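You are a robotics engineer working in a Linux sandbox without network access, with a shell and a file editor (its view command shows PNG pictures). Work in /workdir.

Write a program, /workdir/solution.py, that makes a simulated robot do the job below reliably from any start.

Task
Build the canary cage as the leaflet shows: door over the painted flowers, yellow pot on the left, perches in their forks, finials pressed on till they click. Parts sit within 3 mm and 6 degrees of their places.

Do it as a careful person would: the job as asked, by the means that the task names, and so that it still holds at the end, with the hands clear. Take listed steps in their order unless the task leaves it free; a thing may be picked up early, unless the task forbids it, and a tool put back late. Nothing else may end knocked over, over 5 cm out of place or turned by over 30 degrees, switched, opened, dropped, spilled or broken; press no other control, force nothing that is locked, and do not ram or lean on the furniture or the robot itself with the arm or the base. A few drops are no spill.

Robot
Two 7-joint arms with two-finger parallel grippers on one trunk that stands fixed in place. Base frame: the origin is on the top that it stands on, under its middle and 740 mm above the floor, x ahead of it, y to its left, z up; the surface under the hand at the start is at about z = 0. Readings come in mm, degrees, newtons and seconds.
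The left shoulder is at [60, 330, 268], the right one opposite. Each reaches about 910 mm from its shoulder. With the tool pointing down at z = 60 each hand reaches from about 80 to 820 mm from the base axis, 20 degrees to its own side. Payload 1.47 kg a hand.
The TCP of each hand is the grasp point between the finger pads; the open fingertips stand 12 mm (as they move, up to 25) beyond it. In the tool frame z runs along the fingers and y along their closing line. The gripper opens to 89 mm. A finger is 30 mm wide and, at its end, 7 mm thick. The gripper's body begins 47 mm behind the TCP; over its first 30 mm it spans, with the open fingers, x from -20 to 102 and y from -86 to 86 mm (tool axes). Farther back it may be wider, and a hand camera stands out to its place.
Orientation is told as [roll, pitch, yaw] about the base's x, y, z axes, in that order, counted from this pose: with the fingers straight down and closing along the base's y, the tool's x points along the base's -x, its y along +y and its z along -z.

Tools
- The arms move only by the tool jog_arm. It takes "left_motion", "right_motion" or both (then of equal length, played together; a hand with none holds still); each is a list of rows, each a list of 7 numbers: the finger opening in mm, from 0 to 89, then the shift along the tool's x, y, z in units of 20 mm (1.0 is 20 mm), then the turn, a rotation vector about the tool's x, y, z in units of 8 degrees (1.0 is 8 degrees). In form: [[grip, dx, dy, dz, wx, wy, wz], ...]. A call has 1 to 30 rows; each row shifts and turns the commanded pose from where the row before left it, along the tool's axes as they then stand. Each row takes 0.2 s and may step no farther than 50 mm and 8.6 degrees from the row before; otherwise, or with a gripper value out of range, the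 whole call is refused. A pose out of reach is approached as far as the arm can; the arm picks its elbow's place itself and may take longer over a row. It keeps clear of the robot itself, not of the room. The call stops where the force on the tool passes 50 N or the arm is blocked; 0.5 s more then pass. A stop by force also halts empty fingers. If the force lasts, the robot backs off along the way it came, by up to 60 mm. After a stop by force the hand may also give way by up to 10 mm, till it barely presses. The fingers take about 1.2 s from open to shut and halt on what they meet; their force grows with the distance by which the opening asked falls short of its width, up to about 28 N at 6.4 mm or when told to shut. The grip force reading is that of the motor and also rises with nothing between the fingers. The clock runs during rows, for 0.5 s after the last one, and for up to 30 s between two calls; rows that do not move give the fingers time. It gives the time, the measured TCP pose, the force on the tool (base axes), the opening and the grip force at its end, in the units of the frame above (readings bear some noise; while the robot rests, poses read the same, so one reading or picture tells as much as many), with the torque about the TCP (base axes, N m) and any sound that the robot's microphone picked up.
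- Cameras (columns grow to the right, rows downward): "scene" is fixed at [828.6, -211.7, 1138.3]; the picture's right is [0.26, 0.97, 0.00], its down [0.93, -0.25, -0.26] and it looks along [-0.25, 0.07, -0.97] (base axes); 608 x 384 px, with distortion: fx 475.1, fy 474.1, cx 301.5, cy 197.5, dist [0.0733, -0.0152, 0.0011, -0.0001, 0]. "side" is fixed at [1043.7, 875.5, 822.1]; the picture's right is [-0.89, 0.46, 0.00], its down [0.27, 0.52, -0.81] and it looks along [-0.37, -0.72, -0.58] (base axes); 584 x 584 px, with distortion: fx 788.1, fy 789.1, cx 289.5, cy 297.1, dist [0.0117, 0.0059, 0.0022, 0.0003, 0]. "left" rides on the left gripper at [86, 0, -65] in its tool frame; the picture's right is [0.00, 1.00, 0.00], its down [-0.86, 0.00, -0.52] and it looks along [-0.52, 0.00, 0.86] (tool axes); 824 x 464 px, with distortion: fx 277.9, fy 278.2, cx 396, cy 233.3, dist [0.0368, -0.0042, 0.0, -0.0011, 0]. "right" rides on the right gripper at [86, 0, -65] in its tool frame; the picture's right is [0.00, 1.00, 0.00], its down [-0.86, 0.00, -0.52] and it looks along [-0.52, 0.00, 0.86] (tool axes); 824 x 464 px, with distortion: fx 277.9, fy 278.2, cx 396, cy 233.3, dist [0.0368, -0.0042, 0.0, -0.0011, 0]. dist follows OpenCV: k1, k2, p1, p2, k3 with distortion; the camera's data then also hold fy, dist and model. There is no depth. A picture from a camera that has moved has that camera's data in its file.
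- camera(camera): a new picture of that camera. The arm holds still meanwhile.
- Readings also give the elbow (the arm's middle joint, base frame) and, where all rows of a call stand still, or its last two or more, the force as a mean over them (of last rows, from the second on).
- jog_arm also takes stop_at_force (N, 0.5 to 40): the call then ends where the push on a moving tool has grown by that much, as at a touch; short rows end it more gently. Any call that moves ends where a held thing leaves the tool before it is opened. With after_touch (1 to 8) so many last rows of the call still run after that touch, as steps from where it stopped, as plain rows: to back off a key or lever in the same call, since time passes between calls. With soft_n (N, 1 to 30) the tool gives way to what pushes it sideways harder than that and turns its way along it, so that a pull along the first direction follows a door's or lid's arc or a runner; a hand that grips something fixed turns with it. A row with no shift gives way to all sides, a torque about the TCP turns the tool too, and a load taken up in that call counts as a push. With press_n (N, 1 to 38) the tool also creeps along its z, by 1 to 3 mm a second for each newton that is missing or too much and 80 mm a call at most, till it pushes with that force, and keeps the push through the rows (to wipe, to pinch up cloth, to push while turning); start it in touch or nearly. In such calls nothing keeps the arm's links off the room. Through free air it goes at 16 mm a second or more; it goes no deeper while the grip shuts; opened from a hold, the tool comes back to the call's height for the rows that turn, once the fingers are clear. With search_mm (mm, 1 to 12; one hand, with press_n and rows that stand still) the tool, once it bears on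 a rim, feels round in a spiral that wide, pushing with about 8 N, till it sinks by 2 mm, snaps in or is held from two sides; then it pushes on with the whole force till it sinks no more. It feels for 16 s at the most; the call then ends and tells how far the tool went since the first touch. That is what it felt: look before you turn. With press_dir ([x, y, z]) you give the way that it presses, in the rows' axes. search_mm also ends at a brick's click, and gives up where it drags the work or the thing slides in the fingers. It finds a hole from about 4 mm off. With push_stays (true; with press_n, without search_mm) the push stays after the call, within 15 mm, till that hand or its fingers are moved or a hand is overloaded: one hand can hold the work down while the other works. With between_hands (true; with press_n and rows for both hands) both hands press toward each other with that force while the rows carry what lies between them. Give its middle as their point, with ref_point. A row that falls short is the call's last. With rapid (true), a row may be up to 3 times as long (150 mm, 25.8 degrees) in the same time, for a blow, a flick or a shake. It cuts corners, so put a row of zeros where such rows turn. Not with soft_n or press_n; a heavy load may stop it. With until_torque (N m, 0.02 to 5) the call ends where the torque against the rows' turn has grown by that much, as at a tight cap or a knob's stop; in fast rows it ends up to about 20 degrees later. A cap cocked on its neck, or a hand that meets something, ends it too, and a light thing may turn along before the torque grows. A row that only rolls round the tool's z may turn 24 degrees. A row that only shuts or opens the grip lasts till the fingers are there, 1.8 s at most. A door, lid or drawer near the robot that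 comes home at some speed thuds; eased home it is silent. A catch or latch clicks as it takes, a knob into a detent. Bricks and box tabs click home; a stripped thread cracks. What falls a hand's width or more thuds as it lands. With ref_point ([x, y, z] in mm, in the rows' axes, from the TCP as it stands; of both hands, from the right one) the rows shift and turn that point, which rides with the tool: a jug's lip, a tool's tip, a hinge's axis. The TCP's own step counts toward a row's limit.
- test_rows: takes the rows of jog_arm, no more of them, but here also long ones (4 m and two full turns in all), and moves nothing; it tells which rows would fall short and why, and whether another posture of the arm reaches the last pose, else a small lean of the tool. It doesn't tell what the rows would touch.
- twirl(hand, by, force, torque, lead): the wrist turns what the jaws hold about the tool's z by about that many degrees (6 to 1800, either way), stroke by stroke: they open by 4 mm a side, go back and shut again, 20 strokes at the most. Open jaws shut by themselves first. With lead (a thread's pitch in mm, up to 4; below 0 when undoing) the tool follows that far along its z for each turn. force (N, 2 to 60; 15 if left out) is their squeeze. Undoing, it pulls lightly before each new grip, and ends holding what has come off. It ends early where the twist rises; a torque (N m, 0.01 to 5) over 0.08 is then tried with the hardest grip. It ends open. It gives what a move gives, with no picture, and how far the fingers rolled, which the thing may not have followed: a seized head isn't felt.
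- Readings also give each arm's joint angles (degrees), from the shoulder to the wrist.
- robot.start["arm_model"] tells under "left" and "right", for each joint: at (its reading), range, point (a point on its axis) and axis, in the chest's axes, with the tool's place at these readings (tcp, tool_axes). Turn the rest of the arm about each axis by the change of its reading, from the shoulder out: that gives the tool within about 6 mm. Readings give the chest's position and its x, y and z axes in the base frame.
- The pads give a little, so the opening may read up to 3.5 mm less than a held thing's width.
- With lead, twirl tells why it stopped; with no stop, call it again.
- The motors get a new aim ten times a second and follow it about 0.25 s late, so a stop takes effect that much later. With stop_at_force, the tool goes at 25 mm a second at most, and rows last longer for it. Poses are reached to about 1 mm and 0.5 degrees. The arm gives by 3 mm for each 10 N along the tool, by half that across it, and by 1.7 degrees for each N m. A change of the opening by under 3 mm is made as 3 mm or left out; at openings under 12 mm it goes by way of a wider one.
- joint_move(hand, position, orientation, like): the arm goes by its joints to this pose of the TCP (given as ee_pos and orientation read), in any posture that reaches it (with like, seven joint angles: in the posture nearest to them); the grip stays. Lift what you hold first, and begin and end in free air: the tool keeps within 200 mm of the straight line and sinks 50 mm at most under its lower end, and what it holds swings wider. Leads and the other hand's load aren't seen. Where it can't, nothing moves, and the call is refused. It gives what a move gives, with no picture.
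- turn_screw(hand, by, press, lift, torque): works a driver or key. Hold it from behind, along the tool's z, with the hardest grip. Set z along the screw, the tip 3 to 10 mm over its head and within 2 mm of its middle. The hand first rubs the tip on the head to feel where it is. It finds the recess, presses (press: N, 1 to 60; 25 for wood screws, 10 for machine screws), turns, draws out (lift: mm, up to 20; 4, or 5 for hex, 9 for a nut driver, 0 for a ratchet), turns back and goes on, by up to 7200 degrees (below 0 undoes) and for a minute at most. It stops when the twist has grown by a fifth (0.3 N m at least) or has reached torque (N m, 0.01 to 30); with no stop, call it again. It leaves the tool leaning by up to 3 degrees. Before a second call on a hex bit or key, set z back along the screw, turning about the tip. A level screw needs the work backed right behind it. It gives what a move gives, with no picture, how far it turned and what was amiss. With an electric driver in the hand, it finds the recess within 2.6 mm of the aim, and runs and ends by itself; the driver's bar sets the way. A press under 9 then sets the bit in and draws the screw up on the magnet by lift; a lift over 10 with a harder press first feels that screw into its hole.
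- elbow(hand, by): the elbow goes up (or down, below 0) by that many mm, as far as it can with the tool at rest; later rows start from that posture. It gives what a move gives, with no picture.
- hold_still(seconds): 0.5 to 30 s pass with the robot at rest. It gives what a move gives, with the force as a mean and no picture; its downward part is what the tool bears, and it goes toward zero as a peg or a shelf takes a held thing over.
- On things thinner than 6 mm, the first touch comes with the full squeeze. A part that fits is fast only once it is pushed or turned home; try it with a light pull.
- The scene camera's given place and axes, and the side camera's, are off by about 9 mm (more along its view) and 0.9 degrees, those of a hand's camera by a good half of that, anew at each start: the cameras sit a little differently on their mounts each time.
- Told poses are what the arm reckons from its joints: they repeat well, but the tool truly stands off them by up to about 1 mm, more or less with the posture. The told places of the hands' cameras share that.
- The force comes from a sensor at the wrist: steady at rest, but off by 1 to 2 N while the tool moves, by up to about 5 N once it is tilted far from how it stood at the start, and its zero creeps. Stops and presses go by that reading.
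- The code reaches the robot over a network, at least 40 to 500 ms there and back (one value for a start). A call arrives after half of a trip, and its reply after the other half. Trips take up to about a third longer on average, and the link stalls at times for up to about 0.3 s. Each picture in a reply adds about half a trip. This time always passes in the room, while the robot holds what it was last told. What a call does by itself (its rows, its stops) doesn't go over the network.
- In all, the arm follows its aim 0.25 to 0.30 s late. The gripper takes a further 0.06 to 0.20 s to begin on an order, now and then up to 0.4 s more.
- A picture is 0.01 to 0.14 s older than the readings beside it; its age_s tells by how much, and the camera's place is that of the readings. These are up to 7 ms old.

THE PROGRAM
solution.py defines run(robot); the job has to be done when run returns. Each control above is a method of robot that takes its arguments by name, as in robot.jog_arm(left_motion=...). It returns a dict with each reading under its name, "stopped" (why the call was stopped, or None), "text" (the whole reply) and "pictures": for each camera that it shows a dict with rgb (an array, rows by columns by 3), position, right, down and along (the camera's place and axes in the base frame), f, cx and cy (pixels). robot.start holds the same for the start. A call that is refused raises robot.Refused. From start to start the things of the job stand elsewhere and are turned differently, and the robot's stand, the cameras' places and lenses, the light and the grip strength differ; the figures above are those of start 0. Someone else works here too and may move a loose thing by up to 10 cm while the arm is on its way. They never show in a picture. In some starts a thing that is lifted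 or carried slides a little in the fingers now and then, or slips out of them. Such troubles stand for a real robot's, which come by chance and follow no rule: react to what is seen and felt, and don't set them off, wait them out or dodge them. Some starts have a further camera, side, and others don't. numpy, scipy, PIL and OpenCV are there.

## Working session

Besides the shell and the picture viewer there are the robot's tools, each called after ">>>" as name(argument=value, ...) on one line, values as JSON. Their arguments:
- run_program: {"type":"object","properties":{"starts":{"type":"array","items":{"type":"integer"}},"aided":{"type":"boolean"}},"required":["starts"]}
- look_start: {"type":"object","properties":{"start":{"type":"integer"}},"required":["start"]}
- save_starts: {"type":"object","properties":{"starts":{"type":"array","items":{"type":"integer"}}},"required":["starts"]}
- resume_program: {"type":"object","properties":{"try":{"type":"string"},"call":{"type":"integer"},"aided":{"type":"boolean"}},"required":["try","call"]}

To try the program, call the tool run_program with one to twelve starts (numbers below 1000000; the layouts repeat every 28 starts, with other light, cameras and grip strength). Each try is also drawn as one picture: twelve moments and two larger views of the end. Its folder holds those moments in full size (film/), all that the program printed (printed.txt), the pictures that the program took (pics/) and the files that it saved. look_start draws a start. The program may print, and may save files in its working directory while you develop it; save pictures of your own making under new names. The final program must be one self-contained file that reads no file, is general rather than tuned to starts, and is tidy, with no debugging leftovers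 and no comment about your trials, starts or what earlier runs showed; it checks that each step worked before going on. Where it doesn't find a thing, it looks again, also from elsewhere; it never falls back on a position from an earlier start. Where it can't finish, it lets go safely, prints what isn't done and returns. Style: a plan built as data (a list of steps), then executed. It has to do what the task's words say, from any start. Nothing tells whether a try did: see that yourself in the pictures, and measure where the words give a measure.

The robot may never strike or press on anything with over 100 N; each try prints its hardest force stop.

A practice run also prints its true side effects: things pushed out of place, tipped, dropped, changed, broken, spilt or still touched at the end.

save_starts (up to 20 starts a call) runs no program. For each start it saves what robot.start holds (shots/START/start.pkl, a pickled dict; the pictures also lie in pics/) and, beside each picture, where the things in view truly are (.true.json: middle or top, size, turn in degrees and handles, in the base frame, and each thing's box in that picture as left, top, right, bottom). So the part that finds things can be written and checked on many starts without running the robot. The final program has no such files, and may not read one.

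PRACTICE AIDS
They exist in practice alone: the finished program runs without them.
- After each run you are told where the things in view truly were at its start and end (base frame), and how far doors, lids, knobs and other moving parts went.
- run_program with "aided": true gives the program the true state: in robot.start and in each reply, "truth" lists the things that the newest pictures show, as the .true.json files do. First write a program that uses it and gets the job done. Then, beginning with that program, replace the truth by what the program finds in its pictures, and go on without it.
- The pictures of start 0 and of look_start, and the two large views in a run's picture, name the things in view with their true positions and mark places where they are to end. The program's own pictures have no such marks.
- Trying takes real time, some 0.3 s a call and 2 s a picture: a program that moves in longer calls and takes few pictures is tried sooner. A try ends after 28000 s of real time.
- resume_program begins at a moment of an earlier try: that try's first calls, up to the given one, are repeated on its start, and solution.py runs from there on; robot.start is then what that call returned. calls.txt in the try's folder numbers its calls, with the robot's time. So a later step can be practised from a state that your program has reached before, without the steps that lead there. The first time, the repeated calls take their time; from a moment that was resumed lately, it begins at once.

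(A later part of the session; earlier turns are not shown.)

```bash
cd /workdir && ls -la . src dev && cat src/a_models.py
```

```text
.:
total 48
drwxr-xr-x  9 agent agent 4096 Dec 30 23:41 .
drwxr-xr-x 22 root  root  4096 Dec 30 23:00 ..
drwxr-xr-x  2 agent agent 4096 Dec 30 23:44 dev
drwxr-xr-x  2 agent agent 4096 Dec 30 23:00 pics
drwxr-xr-x  8 agent agent 4096 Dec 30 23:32 runs
drwxr-xr-x 30 agent agent 4096 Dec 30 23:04 shots
-rw-r--r--  1 agent agent 6051 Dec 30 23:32 solution.py
drwxr-xr-x  2 agent agent 4096 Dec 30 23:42 src
drwxr-xr-x  3 agent agent 4096 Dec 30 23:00 start0
drwxr-xr-x  2 agent agent 4096 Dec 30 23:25 v

dev:
total 100
drwxr-xr-x 2 agent agent 4096 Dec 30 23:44 .
drwxr-xr-x 9 agent agent 4096 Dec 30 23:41 ..
-rw-r--r-- 1 agent agent  462 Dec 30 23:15 e4.pkl
-rw-r--r-- 1 agent agent  220 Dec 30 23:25 e4l.pkl
-rw-r--r-- 1 agent agent 3283 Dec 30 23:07 lib0.py
-rw-r--r-- 1 agent agent 1935 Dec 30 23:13 lib1.py
-rw-r--r-- 1 agent agent 4616 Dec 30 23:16 meas.py
-rw-r--r-- 1 agent agent  613 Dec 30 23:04 mont.py
-rw-r--r-- 1 agent agent  782 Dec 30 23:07 t1.py
-rw-r--r-- 1 agent agent 1010 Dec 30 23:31 t10.py
-rw-r--r-- 1 agent agent  993 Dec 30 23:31 t11.py
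-rw-r--r-- 1 agent agent 1023 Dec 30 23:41 t12.py
-rw-r--r-- 1 agent agent 1689 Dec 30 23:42 t13.py
-rw-r--r-- 1 agent agent  952 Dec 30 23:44 t14.py
-rw-r--r-- 1 agent agent 1167 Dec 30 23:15 t2.py
-rw-r--r-- 1 agent agent 2556 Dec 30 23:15 t3.py
-rw-r--r-- 1 agent agent 2493 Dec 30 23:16 t4.py
-rw-r--r-- 1 agent agent 1110 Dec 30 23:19 t5.py
-rw-r--r-- 1 agent agent  696 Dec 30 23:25 t6.py
-rw-r--r-- 1 agent agent  752 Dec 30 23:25 t7.py
-rw-r--r-- 1 agent agent 1779 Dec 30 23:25 t8.py
-rw-r--r-- 1 agent agent 1235 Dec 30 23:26 t9.py
-rw-r--r-- 1 agent agent  763 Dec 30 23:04 truth.py
-rw-r--r-- 1 agent agent 1138 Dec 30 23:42 world.py

src:
total 48
drwxr-xr-x 2 agent agent  4096 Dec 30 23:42 .
drwxr-xr-x 9 agent agent  4096 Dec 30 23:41 ..
-rw-r--r-- 1 agent agent 20822 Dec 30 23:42 a_models.py
-rw-r--r-- 1 agent agent  6894 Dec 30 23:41 c_arm.py
-rw-r--r-- 1 agent agent  6128 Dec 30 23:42 d_plan.py
"""Builds the canary cage with two arms.

The parts are found by matching their known shapes and colours to camera pictures.  The job is
a list of steps (see make_plan); each step is planned against what was seen, measured again just
before the fingers close and just before the part goes in, and checked afterwards.
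Lengths are in mm, angles in degrees, and a pose is a 4 x 4 matrix in the robot's base frame.
"""
import itertools
from dataclasses import dataclass, field
from functools import cached_property

import cv2
import numpy as np
from scipy.optimize import least_squares
from scipy.spatial.transform import Rotation


class Trouble(Exception):
    """Something did not go as meant; the text says what."""


# ------------------------------------------------------------------------------------ geometry

X, Y, Z = 0, 1, 2
inv = np.linalg.inv


def shift(x=0.0, y=0.0, z=0.0):
    """Translation; arrays of numbers give an array of poses."""
    offset = np.stack(np.broadcast_arrays(x, y, z), -1)
    pose = np.broadcast_to(np.eye(4), offset.shape[:-1] + (4, 4)).copy()
    pose[..., :3, 3] = offset
    return pose


def turn(axis, degrees):
    """Rotation about a coordinate axis; an array of angles gives an array of poses."""
    angle = np.radians(degrees)
    pose = np.broadcast_to(np.eye(4), np.shape(angle) + (4, 4)).copy()
    i, j = (axis + 1) % 3, (axis + 2) % 3
    pose[..., i, i] = pose[..., j, j] = np.cos(angle)
    pose[..., j, i] = np.sin(angle)
    pose[..., i, j] = -np.sin(angle)
    return pose


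def flat(x, y, z=0.0, yaw=0.0):
    return shift(x, y, z) @ turn(Z, yaw)


def nudge(six):
    """The pose of a translation and a rotation vector."""
    pose = shift(*six[:3])
    pose[:3, :3] = Rotation.from_rotvec(six[3:6], degrees=True).as_matrix()
    return pose


def as_six(pose):
    return np.r_[pose[:3, 3], Rotation.from_matrix(pose[:3, :3]).as_rotvec(degrees=True)]


def apply(pose, points):
    return points @ np.swapaxes(pose[..., :3, :3], -1, -2) + pose[..., None, :3, 3]


def norm(vectors):
    return np.linalg.norm(vectors, axis=-1)


def unit(vectors):
    return vectors / np.maximum(norm(vectors), 1e-9)[..., None]


def angle_between(a, b):
    return np.degrees(np.arccos(np.clip(np.sum(unit(a) * unit(b), -1), -1, 1)))


def grid(*values):
    return np.array(list(itertools.product(*values)), float)


@dataclass
class Solid:
    """A box, or a cylinder along its z."""
    pose: np.ndarray
    half: np.ndarray
    round: bool = False

    def moved(self, pose):
        return Solid(pose @ self.pose, self.half, self.round)


def box(length, width, low, high, x=0.0, y=0.0):
    return Solid(shift(x, y, (low + high) / 2), np.array([length, width, high - low]) / 2)


def cylinder(radius, low, high, x=0.0, y=0.0):
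    return Solid(shift(x, y, (low + high) / 2), np.array([radius, radius, (high - low) / 2]), True)


def distance_to(solids, points):
    """Signed distance from each point to the nearest solid."""
    points = np.asarray(points, np.float32)
    nearest = np.full(points.shape[:-1], 1e4, np.float32)
    for solid in solids:
        pose = solid.pose.astype(np.float32)
        x, y, z = np.moveaxis(np.abs((points - pose[:3, 3]) @ pose[:3, :3]), -1, 0)
        a, b, c = solid.half.astype(np.float32)
        x, y = (np.hypot(x, y) - a, x - 1e4) if solid.round else (x - a, y - b)
        z = z - c
        outside = np.sqrt(np.maximum(x, 0) ** 2 + np.maximum(y, 0) ** 2 + np.maximum(z, 0) ** 2)
        nearest = np.minimum(nearest, outside + np.minimum(np.maximum(np.maximum(x, y), z), 0))
    return nearest


def hidden_by(solids, points, eye, grow=-0.4):
    """Which of the points a solid hides from the eye."""
    hidden = np.zeros(len(points), bool)
    for solid in solids:
        start = (points - solid.pose[:3, 3]) @ solid.pose[:3, :3]
        way = (eye - points) @ solid.pose[:3, :3] + 1e-9
        half = solid.half + grow
        a, b = (-half - start) / way, (half - start) / way
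        enter, leave = np.minimum(a, b).max(1), np.maximum(a, b).min(1)
        if solid.round:
            size = np.sum(way[:, :2] ** 2, 1)
            middle = -np.sum(start[:, :2] * way[:, :2], 1) / size
            spread = middle ** 2 - (np.sum(start[:, :2] ** 2, 1) - half[0] ** 2) / size
            spread = np.sqrt(np.maximum(spread, 0))
            enter, leave = np.maximum(enter, middle - spread), np.minimum(leave, middle + spread)
        hidden |= np.maximum(enter, 0) < np.minimum(leave, 1)
    return hidden


# ------------------------------------------------------------------------------------- gripper

DOWN = np.diag([-1.0, 1.0, -1.0, 1.0])      # the tool at roll, pitch and yaw 0
EYE = shift(86, 0, -65) @ turn(Y, -31.1) @ turn(Z, 90)      # a hand's camera in the tool frame


def fingertip(opening):
    """How far the fingertips stand beyond the TCP."""
    return np.sqrt(55 ** 2 - (opening / 2 - 9) ** 2) - 30.04


def gripper_spheres(opening):
    """Rows of x, y, z and radius that cover the hand; the radii include a safety margin."""
    tip, y = fingertip(opening), opening / 2
    knuckle = 42 + 0.42 * opening, -46 - 0.2 * opening
    side = [(x, y + 3.5, tip - 3.5, 4.4) for x in (-12.5, -4, 4, 12.5)]
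    side += [(x, y + 7, tip - z, 8.5) for x in (-9.5, 0, 9.5) for z in (15, 26, 37)]
    side += [(x, y + 9, tip - 52, 12) for x in (-7, 7)]
    side += [(0, (y + 9 + knuckle[0]) / 2, (tip - 50 + knuckle[1]) / 2, 14), (0, *knuckle, 17)]
    side += [(x, 40, -60, 18) for x in (-9, 25)] + [(8, 24, z, 35) for z in (-77, -110, -145)]
    middle = [(85, 0, -77, 29), (55, 0, -105, 18), (-42, 0, -97, 29), (-42, 0, -124, 29),
              (0, 0, -180, 52), (0, 0, -225, 55), (0, 0, -270, 55)]
    return np.vstack([side, np.array(side) * (1, -1, 1, 1), middle])


def finger_solids(opening):
    """What the hand's own camera sees of the fingers."""
    tip, solids = fingertip(opening), []
    for sign in (-1, 1):
        solids += [box(34, 9, tip - 45, tip + 1, y=sign * (opening / 2 + 3.5)),
                   box(34, 16, tip - 60, tip - 8, y=sign * (opening / 2 + 7)),
                   box(34, 46, tip - 90, tip - 48, y=sign * (opening / 2 + 23))]
    return solids


@dataclass
class Grasp:
    tool: np.ndarray        # the tool's pose in the part's frame
    width: float            # of the part between the pads
    opening: float          # of the fingers on their way in and out
    cost: float = 0.0
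    steady: bool = True     # good enough to fit the part into the cage with


def pinch(at, width, gap, cost=0.0, steady=True):
    """The grasp that has its fingertips at the pose `at`."""
    return Grasp(at @ shift(z=-fingertip(width)), width, width + 2 * gap, cost, steady)


def from_above(x, y, z, yaw, tilt=0.0):
    """Fingers down, the camera toward `yaw`; a tilt above 0 swings the camera upward."""
    return flat(x, y, z, yaw + 180) @ DOWN @ turn(Y, tilt)


# --------------------------------------------------------------------------------- part models

def line(a, b, spacing=8.0):
    """Points along an edge, each followed by the edge's direction."""
    a, b = np.array(a, float), np.array(b, float)
    count = max(3, int(norm(b - a) / spacing))
    along = (np.arange(count)[:, None] + 1) / (count + 1)
    return np.c_[a + (b - a) * along, np.tile(unit(b - a), (count, 1))]


def loop(corners, spacing=8.0):
    return np.vstack([line(a, b, spacing) for a, b in zip(corners, np.roll(corners, -1, 0))])


def corners(length, width, z, x=0.0, y=0.0):
    return np.array([(x + a * length / 2, y + b * width / 2, z)
                     for a, b in ((-1, -1), (1, -1), (1, 1), (-1, 1))])


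def rectangle(length, width, z, x=0.0, y=0.0, spacing=8.0):
    return loop(corners(length, width, z, x, y), spacing)


def uprights(length, width, low, high, x=0.0, y=0.0, spacing=8.0):
    return np.vstack([line(p, p + (0, 0, high - low), spacing)
                      for p in corners(length, width, low, x, y)])


def circle(radius, z, x=0.0, y=0.0, count=24):
    a = np.arange(count) * 2 * np.pi / count
    return np.c_[x + radius * np.cos(a), y + radius * np.sin(a), z + 0 * a,
                 -np.sin(a), np.cos(a), 0 * a]


def marks(colour, weight, *groups):
    """Points that show a colour, or (with a weight below 0) that lie just beside it."""
    return colour, weight, np.vstack([points[:, :3] for points in groups])


@dataclass
class Model:
    """Shape and looks of one kind of thing.  Its origin is the middle of its underside."""
    colours: tuple
    solids: list
    edges: list                                         # sharp edges, as from line()
    marks: list = field(default_factory=list)           # for finding it from afar
    outlines: list = field(default_factory=list)        # (r, z) runs of surfaces turned about z
    opaque: list = None                                 # where that differs from the solids
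    rests: list = field(default_factory=lambda: [np.eye(4)])    # ways to lie on a level top
    symmetry: np.ndarray = field(default_factory=lambda: np.eye(4)[None])
    grasps: list = field(default_factory=list)
    round: bool = False
    lift: float = 30.0                                  # rise that frees it from where it is kept

    @cached_property
    def spheres(self):
        """Rows of x, y, z and radius that stand for the thing while it is carried."""
        rows = []
        for solid in self.solids:
            radius = solid.half.min()
            reach = solid.half - radius
            centres = grid(*[np.linspace(-r, r, 1 + int(np.ceil(r / 11))) for r in reach])
            grown = radius * (1.1 if solid.round else 1.3)
            rows.append(np.c_[apply(solid.pose, centres), np.full(len(centres), grown)])
        return np.vstack(rows)

    @cached_property
    def middle(self):
        return (self.spheres[:, :3].min(0) + self.spheres[:, :3].max(0)) / 2

    @cached_property
    def size(self):
        return 2 * (norm(self.spheres[:, :3] - self.middle) + self.spheres[:, 3]).max()


SOCKETS = ((-105, -70), (105, -70), (105, 70), (-105, 70))
BASE_TOP, POST_TOP, PIN_TOP, ROOF_TOP, MAT_TOP = 34.0, 175.0, 194.0, 182.0, 14.0
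HALF_TURN = turn(Z, np.array([0, 180]))
ANY_TURN = turn(Z, np.arange(0, 360, 15))


def base_model():
    return Model(
        ('green',), [box(250, 180, 0, 34)],
        [rectangle(250, 180, 34), rectangle(172, 102, 34), rectangle(250, 180, 0, spacing=20)]
        + [rectangle(21, 21, 34, x, y, spacing=4) for x, y in SOCKETS],
        [marks('green', 1, grid(np.linspace(-115, 115, 8), np.linspace(-80, 80, 6), [34])),
         marks('green', -0.7, rectangle(280, 210, 25, spacing=25))],
        symmetry=HALF_TURN, lift=0.0,
        grasps=[pinch(from_above(x, y, 27, yaw + side), 39, 8)
                for x, y, yaw in ((0, 70.5, 0), (0, -70.5, 0), (105.5, 0, 90), (-105.5, 0, 90))
                for side in (0, 180)])


def tray_model():
    walls = [box(170, 1.5, 0, 18, y=s * 49.25) for s in (-1, 1)]
    walls += [box(1.5, 100, 0, 18, x=s * 84.25) for s in (-1, 1)]
    return Model(
        ('sand', 'grey'),
        walls + [box(170, 100, 0, 3.5)] + [cylinder(21.5, 3.5, 12.3, x) for x in (-55, 55)],
        [rectangle(170, 100, 18), rectangle(167, 97, 3.5)]
        + [circle(r, 12.3, x) for x in (-55, 55) for r in (19, 21.5)],
        [marks('sand', 1, grid(np.linspace(-75, 75, 9), (-38, -30, 30, 38), [6]),
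               grid((-55, -20, 0, 20, 55), (-8, 8), [6])),
         marks('sand', -1, rectangle(192, 122, 10, spacing=16))],
        symmetry=HALF_TURN, lift=40.0,
        grasps=[pinch(from_above(x, -49.25, 9, yaw), 1.5, 7, abs(x) / 20)
                for yaw in (0, 180) for x in (0, -20, 20)])


def roof_model():
    return Model(
        ('green', 'red'),
        [box(244, 174, 0, 7), box(180, 130, 7, 20), box(150, 108, 20, 35), box(110, 70, 35, 49),
         cylinder(13, 49, 74), box(28, 5, 74, 101)],
        [rectangle(244, 174, 7), rectangle(180, 130, 7, spacing=10)]
        + [circle(4, 7, x, y, 10) for x, y in SOCKETS],
        [marks('red', 0.5, grid(np.linspace(-75, 75, 6), (-50, -25, 25, 50), [20])),
         marks('green', 0.5, rectangle(220, 156, 7, spacing=22)),
         marks('green', -0.4, rectangle(270, 200, 7, spacing=25))],
        opaque=[box(244, 174, 0, 7), box(150, 106, 7, 20), box(110, 72, 20, 35),
                box(80, 44, 35, 49), cylinder(13, 49, 74)],
        symmetry=HALF_TURN, lift=50.0,
        grasps=[pinch(from_above(0, 0, 57 + abs(tilt) / 6, yaw, tilt), 26, 9, abs(yaw) / 40)
                for yaw in (0, -25, 25) for tilt in (0, -15, 15)])


def post_model():
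    """The grooves are in the +x and +y faces."""
    grooves = [loop([(5.4, -3.7, 165), (10, -3.7, 165), (10, 3.7, 165), (5.4, 3.7, 165)]),
               loop([(-3.7, 5.4, 165), (-3.7, 10, 165), (3.7, 10, 165), (3.7, 5.4, 165)])]
    return Model(
        ('wood',), [box(20, 20, 0, 165), cylinder(3, 165, 184)],
        [rectangle(20, 20, 165, spacing=2.5), rectangle(20, 20, 2, spacing=2.5),
         uprights(20, 20, 2, 165)] + [np.delete(g, slice(3, 6), 0) for g in grooves],
        [marks('wood', 1, grid([0], [0], np.linspace(8, 158, 16))),
         marks('wood', -0.7, grid((-19, 19), (-19, 19), np.linspace(8, 158, 6)),
               grid([0], [0], (-10, -18)))],
        outlines=[[(3, 166), (3, 180)]],
        rests=[np.eye(4)] + [shift(z=10) @ turn(Y, 90) @ turn(Z, a) for a in range(0, 360, 90)],
        lift=36.0,
        grasps=[pinch(from_above(0, 0, 152, yaw, tilt) @ shift(z=10), 20, 7,
                      (tilt / 30) ** 2, abs(tilt) <= 30)
                for yaw in range(0, 360, 90) for tilt in (0, -15, 15, -30, 30)])


def panel_model(length, forks):
    """The forks stand out of the +y face."""
    end = length / 2
    frame = [box(12, 6, 0, 140, x=s * (end - 6)) for s in (-1, 1)]
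    frame += [box(length, 6, z, z + 12) for z in (0, 62, 128)]
    holders = [box(21, 14, 63, 81, x, 10) for x in (-44, 44) if forks]
    edges = []
    for y in (-3, 3):
        edges += [line((12 - end, y, z), (end - 12, y, z)) for z in (0, 128, 140)]
        edges += [line((x, y, 3), (x, y, 137)) for x in (-end, end)]
    edges += [line((x, -3.5, z), (x, 3.5, z), 1.2) for x in (-end, end) for z in (2, 138)]
    grasps = []
    for yaw, x, depth, tilt in grid((0, 180), (0, 28, 48, 68), (19, 32), range(-40, 41, 10)):
        at = turn(Z, yaw) @ from_above(x, 0, 134, 0, tilt) @ shift(z=depth - 6)
        grasp = pinch(at, 6, 7, (tilt / 25) ** 2 + (x / 70) ** 2 + (depth - 19) / 60)
        eye = turn(Z, yaw) @ grasp.tool @ EYE
        foot = apply(inv(eye), np.array([[end, 0, 0]]))[0]
        on_pads = x < end - 26 and depth + abs(tilt) / 2.5 < 45
        if on_pads and eye[X, 3] > end + 8 and -0.75 < foot[Y] / foot[Z] < 0.1:
            grasps.append(grasp)
    return Model(
        ('wood',), [box(length, 6, 0, 140)] + holders, edges,
        [marks('wood', 1, grid(np.linspace(6 - end, end - 6, 9), [0], (68, 134)),
               grid((6 - end, end - 6), [0], (40, 100)))],
        opaque=frame + holders, symmetry=np.eye(4)[None] if forks else HALF_TURN,
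        grasps=grasps)


def perch_model():
    """Its z runs along the stick, from the middle."""
    rolls = turn(Z, np.arange(0, 360, 10))
    return Model(
        ('bark',), [cylinder(6, -65, 65)], [],
        [marks('bark', 1, grid([0], [0], np.linspace(-60, 60, 14))),
         marks('bark', -0.7, grid([0], (-12, 12), np.linspace(-60, 60, 7)),
               grid([0], [0], (-78, -72, 72, 78)))],
        outlines=[[(0, -65), (6, -65), (6, 65), (0, 65)]],
        rests=[shift(z=6) @ turn(Y, -90)], round=True,
        symmetry=np.vstack([rolls, turn(X, 180) @ rolls]),
        grasps=[pinch(turn(Y, 90) @ from_above(0, 0, 0, 0, tilt) @ shift(z=depth), 12, 4,
                      (tilt / 20) ** 2 + (8 - depth) / 5)
                for tilt in (0, -12, 12, -24, 24) for depth in (7, 4)])


def lathe_grasps(width, gap, heights, slants):
    """Grasps across a round part: the fingertips' edge crosses its axis at one of the heights."""
    grasps = []
    for tilt, height, aside in grid(slants, heights, (-9, -4, 0, 4, 9)):
        cost = (height - heights[0]) / 10 + (aside / 14) ** 2 + min(abs(tilt), 60) / 80
        if abs(tilt) <= 60 and (tilt or not aside):
            at = from_above(0, 0, height, 0, tilt) @ shift(x=aside)
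            grasps.append(pinch(at, width, gap, cost, abs(tilt) <= 45))
    for tilt, depth in grid((-120, -105, -90, -75, 75, 90, 105, 120), (0.22 * width, 0.3 * width)):
        at = from_above(0, 0, heights[1], 0, tilt) @ shift(z=depth)
        grasps.append(pinch(at, width, gap, 1.2 - depth / width, False))
    return grasps


def pot_model(colour):
    return Model(
        (colour,), [cylinder(18, 0, 30)], [],
        [marks(colour, 1, grid((-9, 0, 9), (-9, 0, 9), (6, 15, 24))),
         marks(colour, -0.6, circle(28, 15, count=12), grid([0], [0], (-14, 44)))],
        outlines=[[(0, 0), (16.5, 0), (17.5, 3), (18, 30), (15, 30), (15, 3)]],
        rests=[np.eye(4), shift(z=18) @ turn(Y, -90), shift(z=30) @ turn(Y, 180)],
        round=True, symmetry=ANY_TURN, lift=40.0,
        grasps=lathe_grasps(36, 7, (12, 16, 20), (0, -15, 15, -30, 30, -45, 45, -60, 60)))


def finial_model():
    lengthwise = [pinch(shift(z=14.5) @ turn(X, 90) @ from_above(0, 0, -5, yaw), 29, 5, 2.5, False)
                  for yaw in (0, 180)]
    return Model(
        ('white',), [cylinder(9, 0, 17), cylinder(6, 17, 28)], [],
        [marks('white', 1, grid((-4, 4), (-4, 4), (3, 8, 13)), grid([0], [0], (19, 23))),
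         marks('white', -0.8, circle(15, 8, count=10), circle(12, 24, count=6),
               grid([0], [0], (-8, 36)))],
        outlines=[[(4, 6), (4, 0), (9, 0), (9, 16), (6, 19), (7.5, 22), (0, 29)]],
        rests=[np.eye(4), shift(z=9) @ turn(Y, -90)], round=True, symmetry=ANY_TURN, lift=40.0,
        grasps=lathe_grasps(18, 5, (3, 6, 9), (0, -15, 15, -30, 30, -45, 45, -60, 60)) + lengthwise)


POST, PERCH, FINIAL = post_model(), perch_model(), finial_model()
LONG_PANEL, END_PANEL = panel_model(197, True), panel_model(127, False)

# The kit board: a mat with racks that keep the wooden parts.
RACKED = (
    [(f'post {i + 1}', POST, flat(25 - 55 * i, 118, MAT_TOP, 90)) for i in range(4)]
    + [('back panel', LONG_PANEL, flat(-50, -40, MAT_TOP, -90)),
       ('end panel 1', END_PANEL, flat(-148, -5, MAT_TOP, 90)),
       ('end panel 2', END_PANEL, flat(-100, -5, MAT_TOP, 90)),
       ('door panel', LONG_PANEL, flat(5, -40, MAT_TOP, 90))]
    + [(f'perch {i + 1}', PERCH, flat(55 + 43 * i, -70, 28, 90) @ turn(Y, -90)) for i in range(2)])


def board_model():
    racks = [(201, 36, 34, -57.5, 118), (23, 138, 28, -148, -5), (23, 138, 28, -100, -5),
             (23, 208, 28, -50, -40), (23, 208, 28, 5, -40)]
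    cradles = [box(21, 8, MAT_TOP, 28, x, -70 + y) for x in (55, 98) for y in (-45, 45)]
    bare = np.vstack([grid((120, 140, 160), np.linspace(-140, 140, 8), [MAT_TOP]),
                      grid((-160, -120, -80), (-140, -100), [MAT_TOP])])
    return Model(
        ('mat', 'wood'),
        [box(340, 300, 0, MAT_TOP)] + [box(a, b, MAT_TOP, z, x, y) for a, b, z, x, y in racks]
        + cradles,
        [rectangle(340, 300, MAT_TOP)] + [rectangle(*rack, spacing=12) for rack in racks],
        [marks('mat', 0.6, bare), marks('mat', -0.6, rectangle(366, 326, 7, spacing=30)),
         marks('wood', 0.4, *[rectangle(a - 8, b - 8, z, x, y, 40) for a, b, z, x, y in racks])])


def leaflet_model():
    slope = turn(X, 62)
    return Model(
        ('paper',), [box(430, 299, -10, 2, y=148.5).moved(slope), box(424, 195, 0, 4, y=97)],
        [loop(apply(slope, corners(424, 297, 0, y=148.5)), 12)],
        [marks('paper', 1, apply(slope, grid(range(-200, 201, 40), range(12, 290, 39), [0]))),
         marks('paper', -1, apply(slope, rectangle(456, 329, 0, y=148.5, spacing=30)[:, :3]))],
        opaque=[box(424, 297, -3, 0, y=148.5).moved(slope)])


class Part:
    """One thing in the room.  It rides on its holder: another part, an arm or nothing."""

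    def __init__(self, name, model):
        self.name, self.model = name, model
        self.holder = self.local = None

    @property
    def known(self):
        return self.local is not None

    @property
    def pose(self):
        return self.local if self.holder is None else self.holder.pose @ self.local

    @pose.setter
    def pose(self, pose):
        self.local = pose if self.holder is None else inv(self.holder.pose) @ pose

    def put(self, pose, holder=None):
        self.holder = holder
        self.pose = pose

    @property
    def middle(self):
        return apply(self.pose, self.model.middle[None])[0]

    def solids(self, opaque=False):
        pose = self.pose
        return [s.moved(pose) for s in (opaque and self.model.opaque or self.model.solids)]
```

```bash
cd /workdir && cat src/c_arm.py src/d_plan.py
```

```text
# ---------------------------------------------------------------------------------------- arms

UPPER_ARM, FOREARM, HAND = (52.5, 0, 293), (-77.5, 0, 342.5), (-76, 0, 246.8)
JOINT_LOW = np.array([-150, -70, -1, 43, -150, 14, -166])
JOINT_HIGH = np.array([150, 100, 1, 162, 150, 150, 166])
# Spheres that cover the upper arm and the forearm, each in the frame of its link.
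UPPER_SPHERES = np.array([(10, 0, 90, 68), (25, 0, 140, 70), (42, 0, 190, 62), (52, 0, 293, 72)])
FOREARM_SPHERES = np.array([(-40, 0, 70, 66), (-77, 0, 150, 55), (-77, 0, 250, 55), (-77, 0, 342, 68)])


class Kinematics:
    """One arm with its third joint at zero, which keeps the elbow up."""

    def __init__(self, shoulder):
        self.shoulder = np.array(shoulder, float)

    def links(self, q):
        """Poses of upper arm, forearm and tool."""
        upper = shift(*self.shoulder) @ turn(Z, q[..., 0]) @ turn(Y, q[..., 1]) @ turn(Z, q[..., 2])
        fore = upper @ shift(*UPPER_ARM) @ turn(Y, q[..., 3])
        wrist = fore @ shift(*FOREARM) @ turn(Z, q[..., 4]) @ turn(Y, q[..., 5])
        return upper, fore, wrist @ shift(*HAND) @ turn(Z, q[..., 6] + 180)

    def tool(self, q):
        return self.links(q)[2]

    def joints(self, tools):
        """Joint angles for tool poses, and whether each is well within reach."""
        one, two = norm(UPPER_ARM), norm(FOREARM)
        lean_one, lean_two = (np.arctan2(link[X], link[Z]) for link in (UPPER_ARM, FOREARM))
        axis = tools[..., :3, Z]
        flange = tools[..., :3, 3] - HAND[Z] * axis - self.shoulder
        forearm = unit(flange * (1, 1, 0))
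        for _ in range(14):
            wrist = flange + HAND[X] * unit(forearm - axis * np.sum(forearm * axis, -1)[..., None])
            bend = np.arccos(np.clip((norm(wrist) ** 2 - one ** 2 - two ** 2) / (2 * one * two), -1, 1))
            swing = np.arctan2(wrist[..., Y], wrist[..., X])
            pitch = (np.arctan2(norm(wrist[..., :2]), wrist[..., Z]) - lean_one
                     - np.arctan2(two * np.sin(bend), one + two * np.cos(bend)))
            elbow = bend + lean_one - lean_two
            out = np.sin(pitch + elbow)
            forearm = 0.2 * forearm + 0.8 * np.stack(
                [out * np.cos(swing), out * np.sin(swing), np.cos(pitch + elbow)], -1)
        fore = turn(Z, np.degrees(swing)) @ turn(Y, np.degrees(pitch + elbow))
        m = np.swapaxes(fore, -1, -2) @ tools @ turn(Z, 180)
        q = np.degrees(np.stack([
            swing, pitch, 0 * swing, elbow, np.arctan2(m[..., 1, 2], m[..., 0, 2]),
            np.arccos(np.clip(m[..., 2, 2], -1, 1)), np.arctan2(m[..., 2, 1], -m[..., 2, 0])], -1))
        reached = norm(self.tool(q)[..., :3, 3] - tools[..., :3, 3]) < 0.5
        return q, reached & np.all((q >= JOINT_LOW) & (q <= JOINT_HIGH), -1)

    def clearance(self, q, hand_spheres, solids):
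        """Smallest gap between the solids and the arm with its hand, for each row of q."""
        sets = UPPER_SPHERES, FOREARM_SPHERES, hand_spheres
        points = np.concatenate([apply(link, s[:, :3]) for link, s in zip(self.links(q), sets)], -2)
        radii = np.broadcast_to(np.concatenate([s[:, 3] for s in sets]), points.shape[:-1])
        gaps = points[..., Z] - radii
        for solid in solids:
            reach = np.abs(solid.pose[:3, :3]) @ solid.half + 30
            near = np.all(np.abs(points - solid.pose[:3, 3]) < reach + radii[..., None], -1)
            gaps[near] = np.minimum(gaps[near], distance_to([solid], points[near]) - radii[near])
        return gaps.min(-1)

    @staticmethod
    def strain(q):
        """A cost for postures that are stretched, twisted or near a singular wrist."""
        return ((np.maximum(66 - q[..., 3], 0) / 18) ** 2 + (np.maximum(35 - q[..., 5], 0) / 15) ** 2
                + (np.maximum(np.abs(q[..., 6]) - 130, 0) / 45) ** 2 + (q[..., 6] / 400) ** 2)

    def straight(self, start, goal, step=25.0):
        """Joint angles along the straight way between two tool poses, or None."""
        q, reached = self.joints(between(start, goal, step, 8.0))
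        smooth = len(q) < 2 or np.abs(np.diff(q, axis=0)).max() < 45
        return q if reached.all() and smooth else None

    def climb(self, q, height):
        """Joint angles that lift the tool to a height, drawing it in where reach runs out."""
        tool, path = self.tool(q), [q]
        inward = unit((self.shoulder - tool[:3, 3]) * (1, 1, 0))
        while tool[Z, 3] < height - 1:
            draws = np.arange(0, 80, 6.0)[:, None] * inward + (0, 0, min(30, height - tool[Z, 3]))
            options = shift(*draws.T) @ tool
            angles, reached = self.joints(options)
            reached &= np.abs(angles - path[-1]).max(1) < 45
            if not reached.any():
                break
            tool = options[reached.argmax()]
            path.append(angles[reached.argmax()])
        return path

    def fill(self, waypoints):
        """The way through some joint angles, in steps that fit into one row of motion."""
        path = [waypoints[0]]
        for a, b in zip(waypoints, waypoints[1:]):
            tools = self.tool(np.linspace(a, b, 13))
            travel = norm(np.diff(tools[:, :3, 3], axis=0)).max() * 12
            spin = max(norm(as_six(step)[3:]) for step in inv(tools[:-1]) @ tools[1:]) * 12
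            count = int(np.ceil(max(travel / 32, spin / 7, np.abs(b - a).max() / 10)))
            path += list(np.linspace(a, b, count + 1)[1:])

    def route(self, start, goal, spheres, solids, margin=14.0):
        """A clear way from one posture to another: up, across and down.  None if there is none."""
        def clear(waypoints, gap):
            path = self.fill(waypoints)
            dense = np.vstack([path, (path[1:] + path[:-1]) / 2])
            return self.clearance(dense, spheres, solids).min() >= gap

        tight = np.minimum(self.clearance(np.array([start, goal]), spheres, solids) - 2, margin)
        lowest = min(self.tool(start)[Z, 3], self.tool(goal)[Z, 3])
        for height in np.arange(lowest, 520, 40):
            up, down = self.climb(start, height), self.climb(goal, height)[::-1]
            if not (clear(up, min(tight[0], 4)) and clear(down, min(tight[1], 4))):
                continue
            drawn_in = (up[-1] + down[0]) / 2
            drawn_in[[1, 3, 4, 5]] = -10, 85, 0, 105
            for across in ([up[-1], down[0]], [up[-1], drawn_in, down[0]]):
                if clear(across, margin):
                    return self.fill(up + across[1:-1] + down)
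        return None


def between(start, goal, step, spin):
    """Poses along the straight way from start to goal, both included."""
    change = as_six(inv(start) @ goal)
    count = max(1, int(np.ceil(max(norm(change[:3]) / step, norm(change[3:]) / spin))))
    return np.array([start @ nudge(change * i / count) for i in range(count + 1)])


# ------------------------------------------------------------------------------------ planning

BACK_OFF = 55.0         # how far the open hand stands off a grasp before and after it
LEG_COST = 3.0
REST_SPOTS = ((-132, -118), (135, 20), (135, -110), (130, 110))     # bare places of the kit board


@dataclass
class Seat:
    """A place for a part, and how the part goes in: straight down."""
    holder: Part
    local: np.ndarray
    depth: float                # it is home when it has sunk this far below the rim
    hover: float                # where it is measured, above home
    short: float = 0.0          # the fingers may have to let go this far above home
    final: bool = True

    @property
    def pose(self):
        return self.holder.pose @ self.local


@dataclass
class Leg:
    """One carry: an arm takes the part, seen as lying at `source`, and puts it on a seat."""
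    arm: object
    grasp: Grasp
    source: np.ndarray
    seat: Seat
    goal: np.ndarray


def stances(arm, model, pose, grasps, rise, solids):
    """How well an arm can hold a part at a pose, having come or going up by `rise`.

    Gives a cost for each grasp and each of the part's symmetries; it is infinite where the
    arm does not reach or the hand does not fit.
    """
    tools = pose @ model.symmetry @ np.array([g.tool for g in grasps])[:, None]
    cost = (angle_between(tools[..., :3, Z], np.array([0, 0, -1.0])) / 40) ** 2
    cost[cost > 2.4] = np.inf
    postures = []
    for poses in (shift(z=rise) @ tools, tools, tools @ shift(z=-BACK_OFF)):
        alive = np.isfinite(cost)
        q = np.zeros(cost.shape + (7,))
        q[alive], reached = arm.joints(poses[alive])
        cost[alive] += np.where(reached, arm.strain(q[alive]) / 2, np.inf)
        postures.append(q)
    lifted, at, backed = postures
    cost[np.maximum(np.abs(lifted - at), np.abs(backed - at)).max(-1) > 60] = np.inf
    openings = np.array([g.opening for g in grasps])[:, None]
    for opening in np.unique(openings):
        for q, tightness in ((at, 1.0), ((at + backed) / 2, 0.3), (backed, 0), (lifted, 0)):
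            alive = np.isfinite(cost) & (openings == opening)
            gap = arm.clearance(q[alive], gripper_spheres(opening), solids)
            cost[alive] += np.where(gap > 0, tightness * np.exp(-np.maximum(gap, 0) / 2), np.inf)
    return cost


def loaded_spheres(model, in_hand, width):
    """The spheres of a hand that holds a part."""
    load = np.c_[apply(in_hand, model.spheres[:, :3]), model.spheres[:, 3]]
    return np.vstack([gripper_spheres(width), load])


def rest_seats(model, board, spot):
    """Ways to set a part down on the way, so that it can be taken anew."""
    yaws = range(0, 360, 45)
    if model is POST:
        rests = [turn(Z, yaw) for yaw in yaws]
    elif model.round:
        lying = [rest for rest in model.rests if rest[Z, Z] < 0.5 and rest[Z, Z] > -0.5]
        rests = [rest for rest in model.rests if rest[Z, Z] > 0.5]
        rests += [turn(Z, yaw) @ rest for rest in lying for yaw in yaws]
    else:
        rests = []
    return [Seat(board, shift(*spot, MAT_TOP) @ rest, 0, 30, 3.5 * (model is FINIAL), final=False)
            for rest in rests]


def plan_leg(arms, part, seat, board, solids):
    """The first carry of the cheapest chain of up to three that brings a part to its seat."""
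    model, grasps = part.model, part.model.grasps
    own = np.array([g.cost for g in grasps])

    def table(pose, rise):
        return np.array([stances(arm, model, pose, grasps, rise, solids) for arm in arms])

    def putting(stop):
        costs = table(shift(z=stop.short) @ stop.pose, stop.hover - stop.short)
        if stop.final:
            costs[:, [not g.steady for g in grasps]] = np.inf
        return costs

    def carry(take, put):
        return take.min(2) + put.min(2) + own + LEG_COST

    def feasible(choices):
        """The cheapest of (cost of the rest, seat, table) that has a clear way through the air."""
        totals = np.array([carry(here, put) + rest for rest, _, put in choices])
        for index in np.argsort(totals, axis=None)[:12]:
            c, a, g = np.unravel_index(index, totals.shape)
            if np.isfinite(totals[c, a, g]):
                _, stop, put = choices[c]
                leg = Leg(arms[a], grasps[g], part.pose @ model.symmetry[here[a, g].argmin()],
                          stop, stop.pose @ model.symmetry[put[a, g].argmin()])
                ends = np.array([shift(z=model.lift) @ leg.source, shift(z=stop.hover) @ leg.goal])
                start, end = leg.arm.joints(ends @ leg.grasp.tool)[0]
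                spheres = loaded_spheres(model, inv(leg.grasp.tool), leg.grasp.width)
                if leg.arm.route(start, end, spheres, solids) is not None:
                    return leg, totals[c, a, g]
        return None, np.inf

    here, home = table(part.pose, model.lift), putting(seat)
    best, best_cost = feasible([(0.0, seat, home)])
    for spot in REST_SPOTS if np.isfinite(here).any() and np.isfinite(home).any() else ():
        if best_cost < 2 * LEG_COST + 2:
            break
        stops = [stop for stop in rest_seats(model, board, spot) if is_free(model, stop.pose, solids)]
        if not stops:
            continue
        puts = [putting(stop) for stop in stops]
        takes = [table(stop.pose, model.lift) for stop in stops]
        last = [carry(take, home).min() for take in takes]
        rest = [min(direct, min(carry(take, put).min() + more for put, more in zip(puts, last)))
                for take, direct in zip(takes, last)]
        leg, cost = feasible(list(zip(rest, stops, puts)))
        if cost < best_cost:
            best, best_cost = leg, cost
        if leg is not None:
            break
    return best


def is_free(model, pose, solids):
    """Whether a part could stand at a pose with room round it."""
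    points = apply(pose, model.spheres[:, :3])
    points[:, Z] = np.maximum(points[:, Z], MAT_TOP + 9)
    beside = [s for s in solids if s.pose[Z, 3] + s.half[Z] > MAT_TOP + 2]
    return np.all(distance_to(beside, points) > model.spheres[:, 3] + 6)
```

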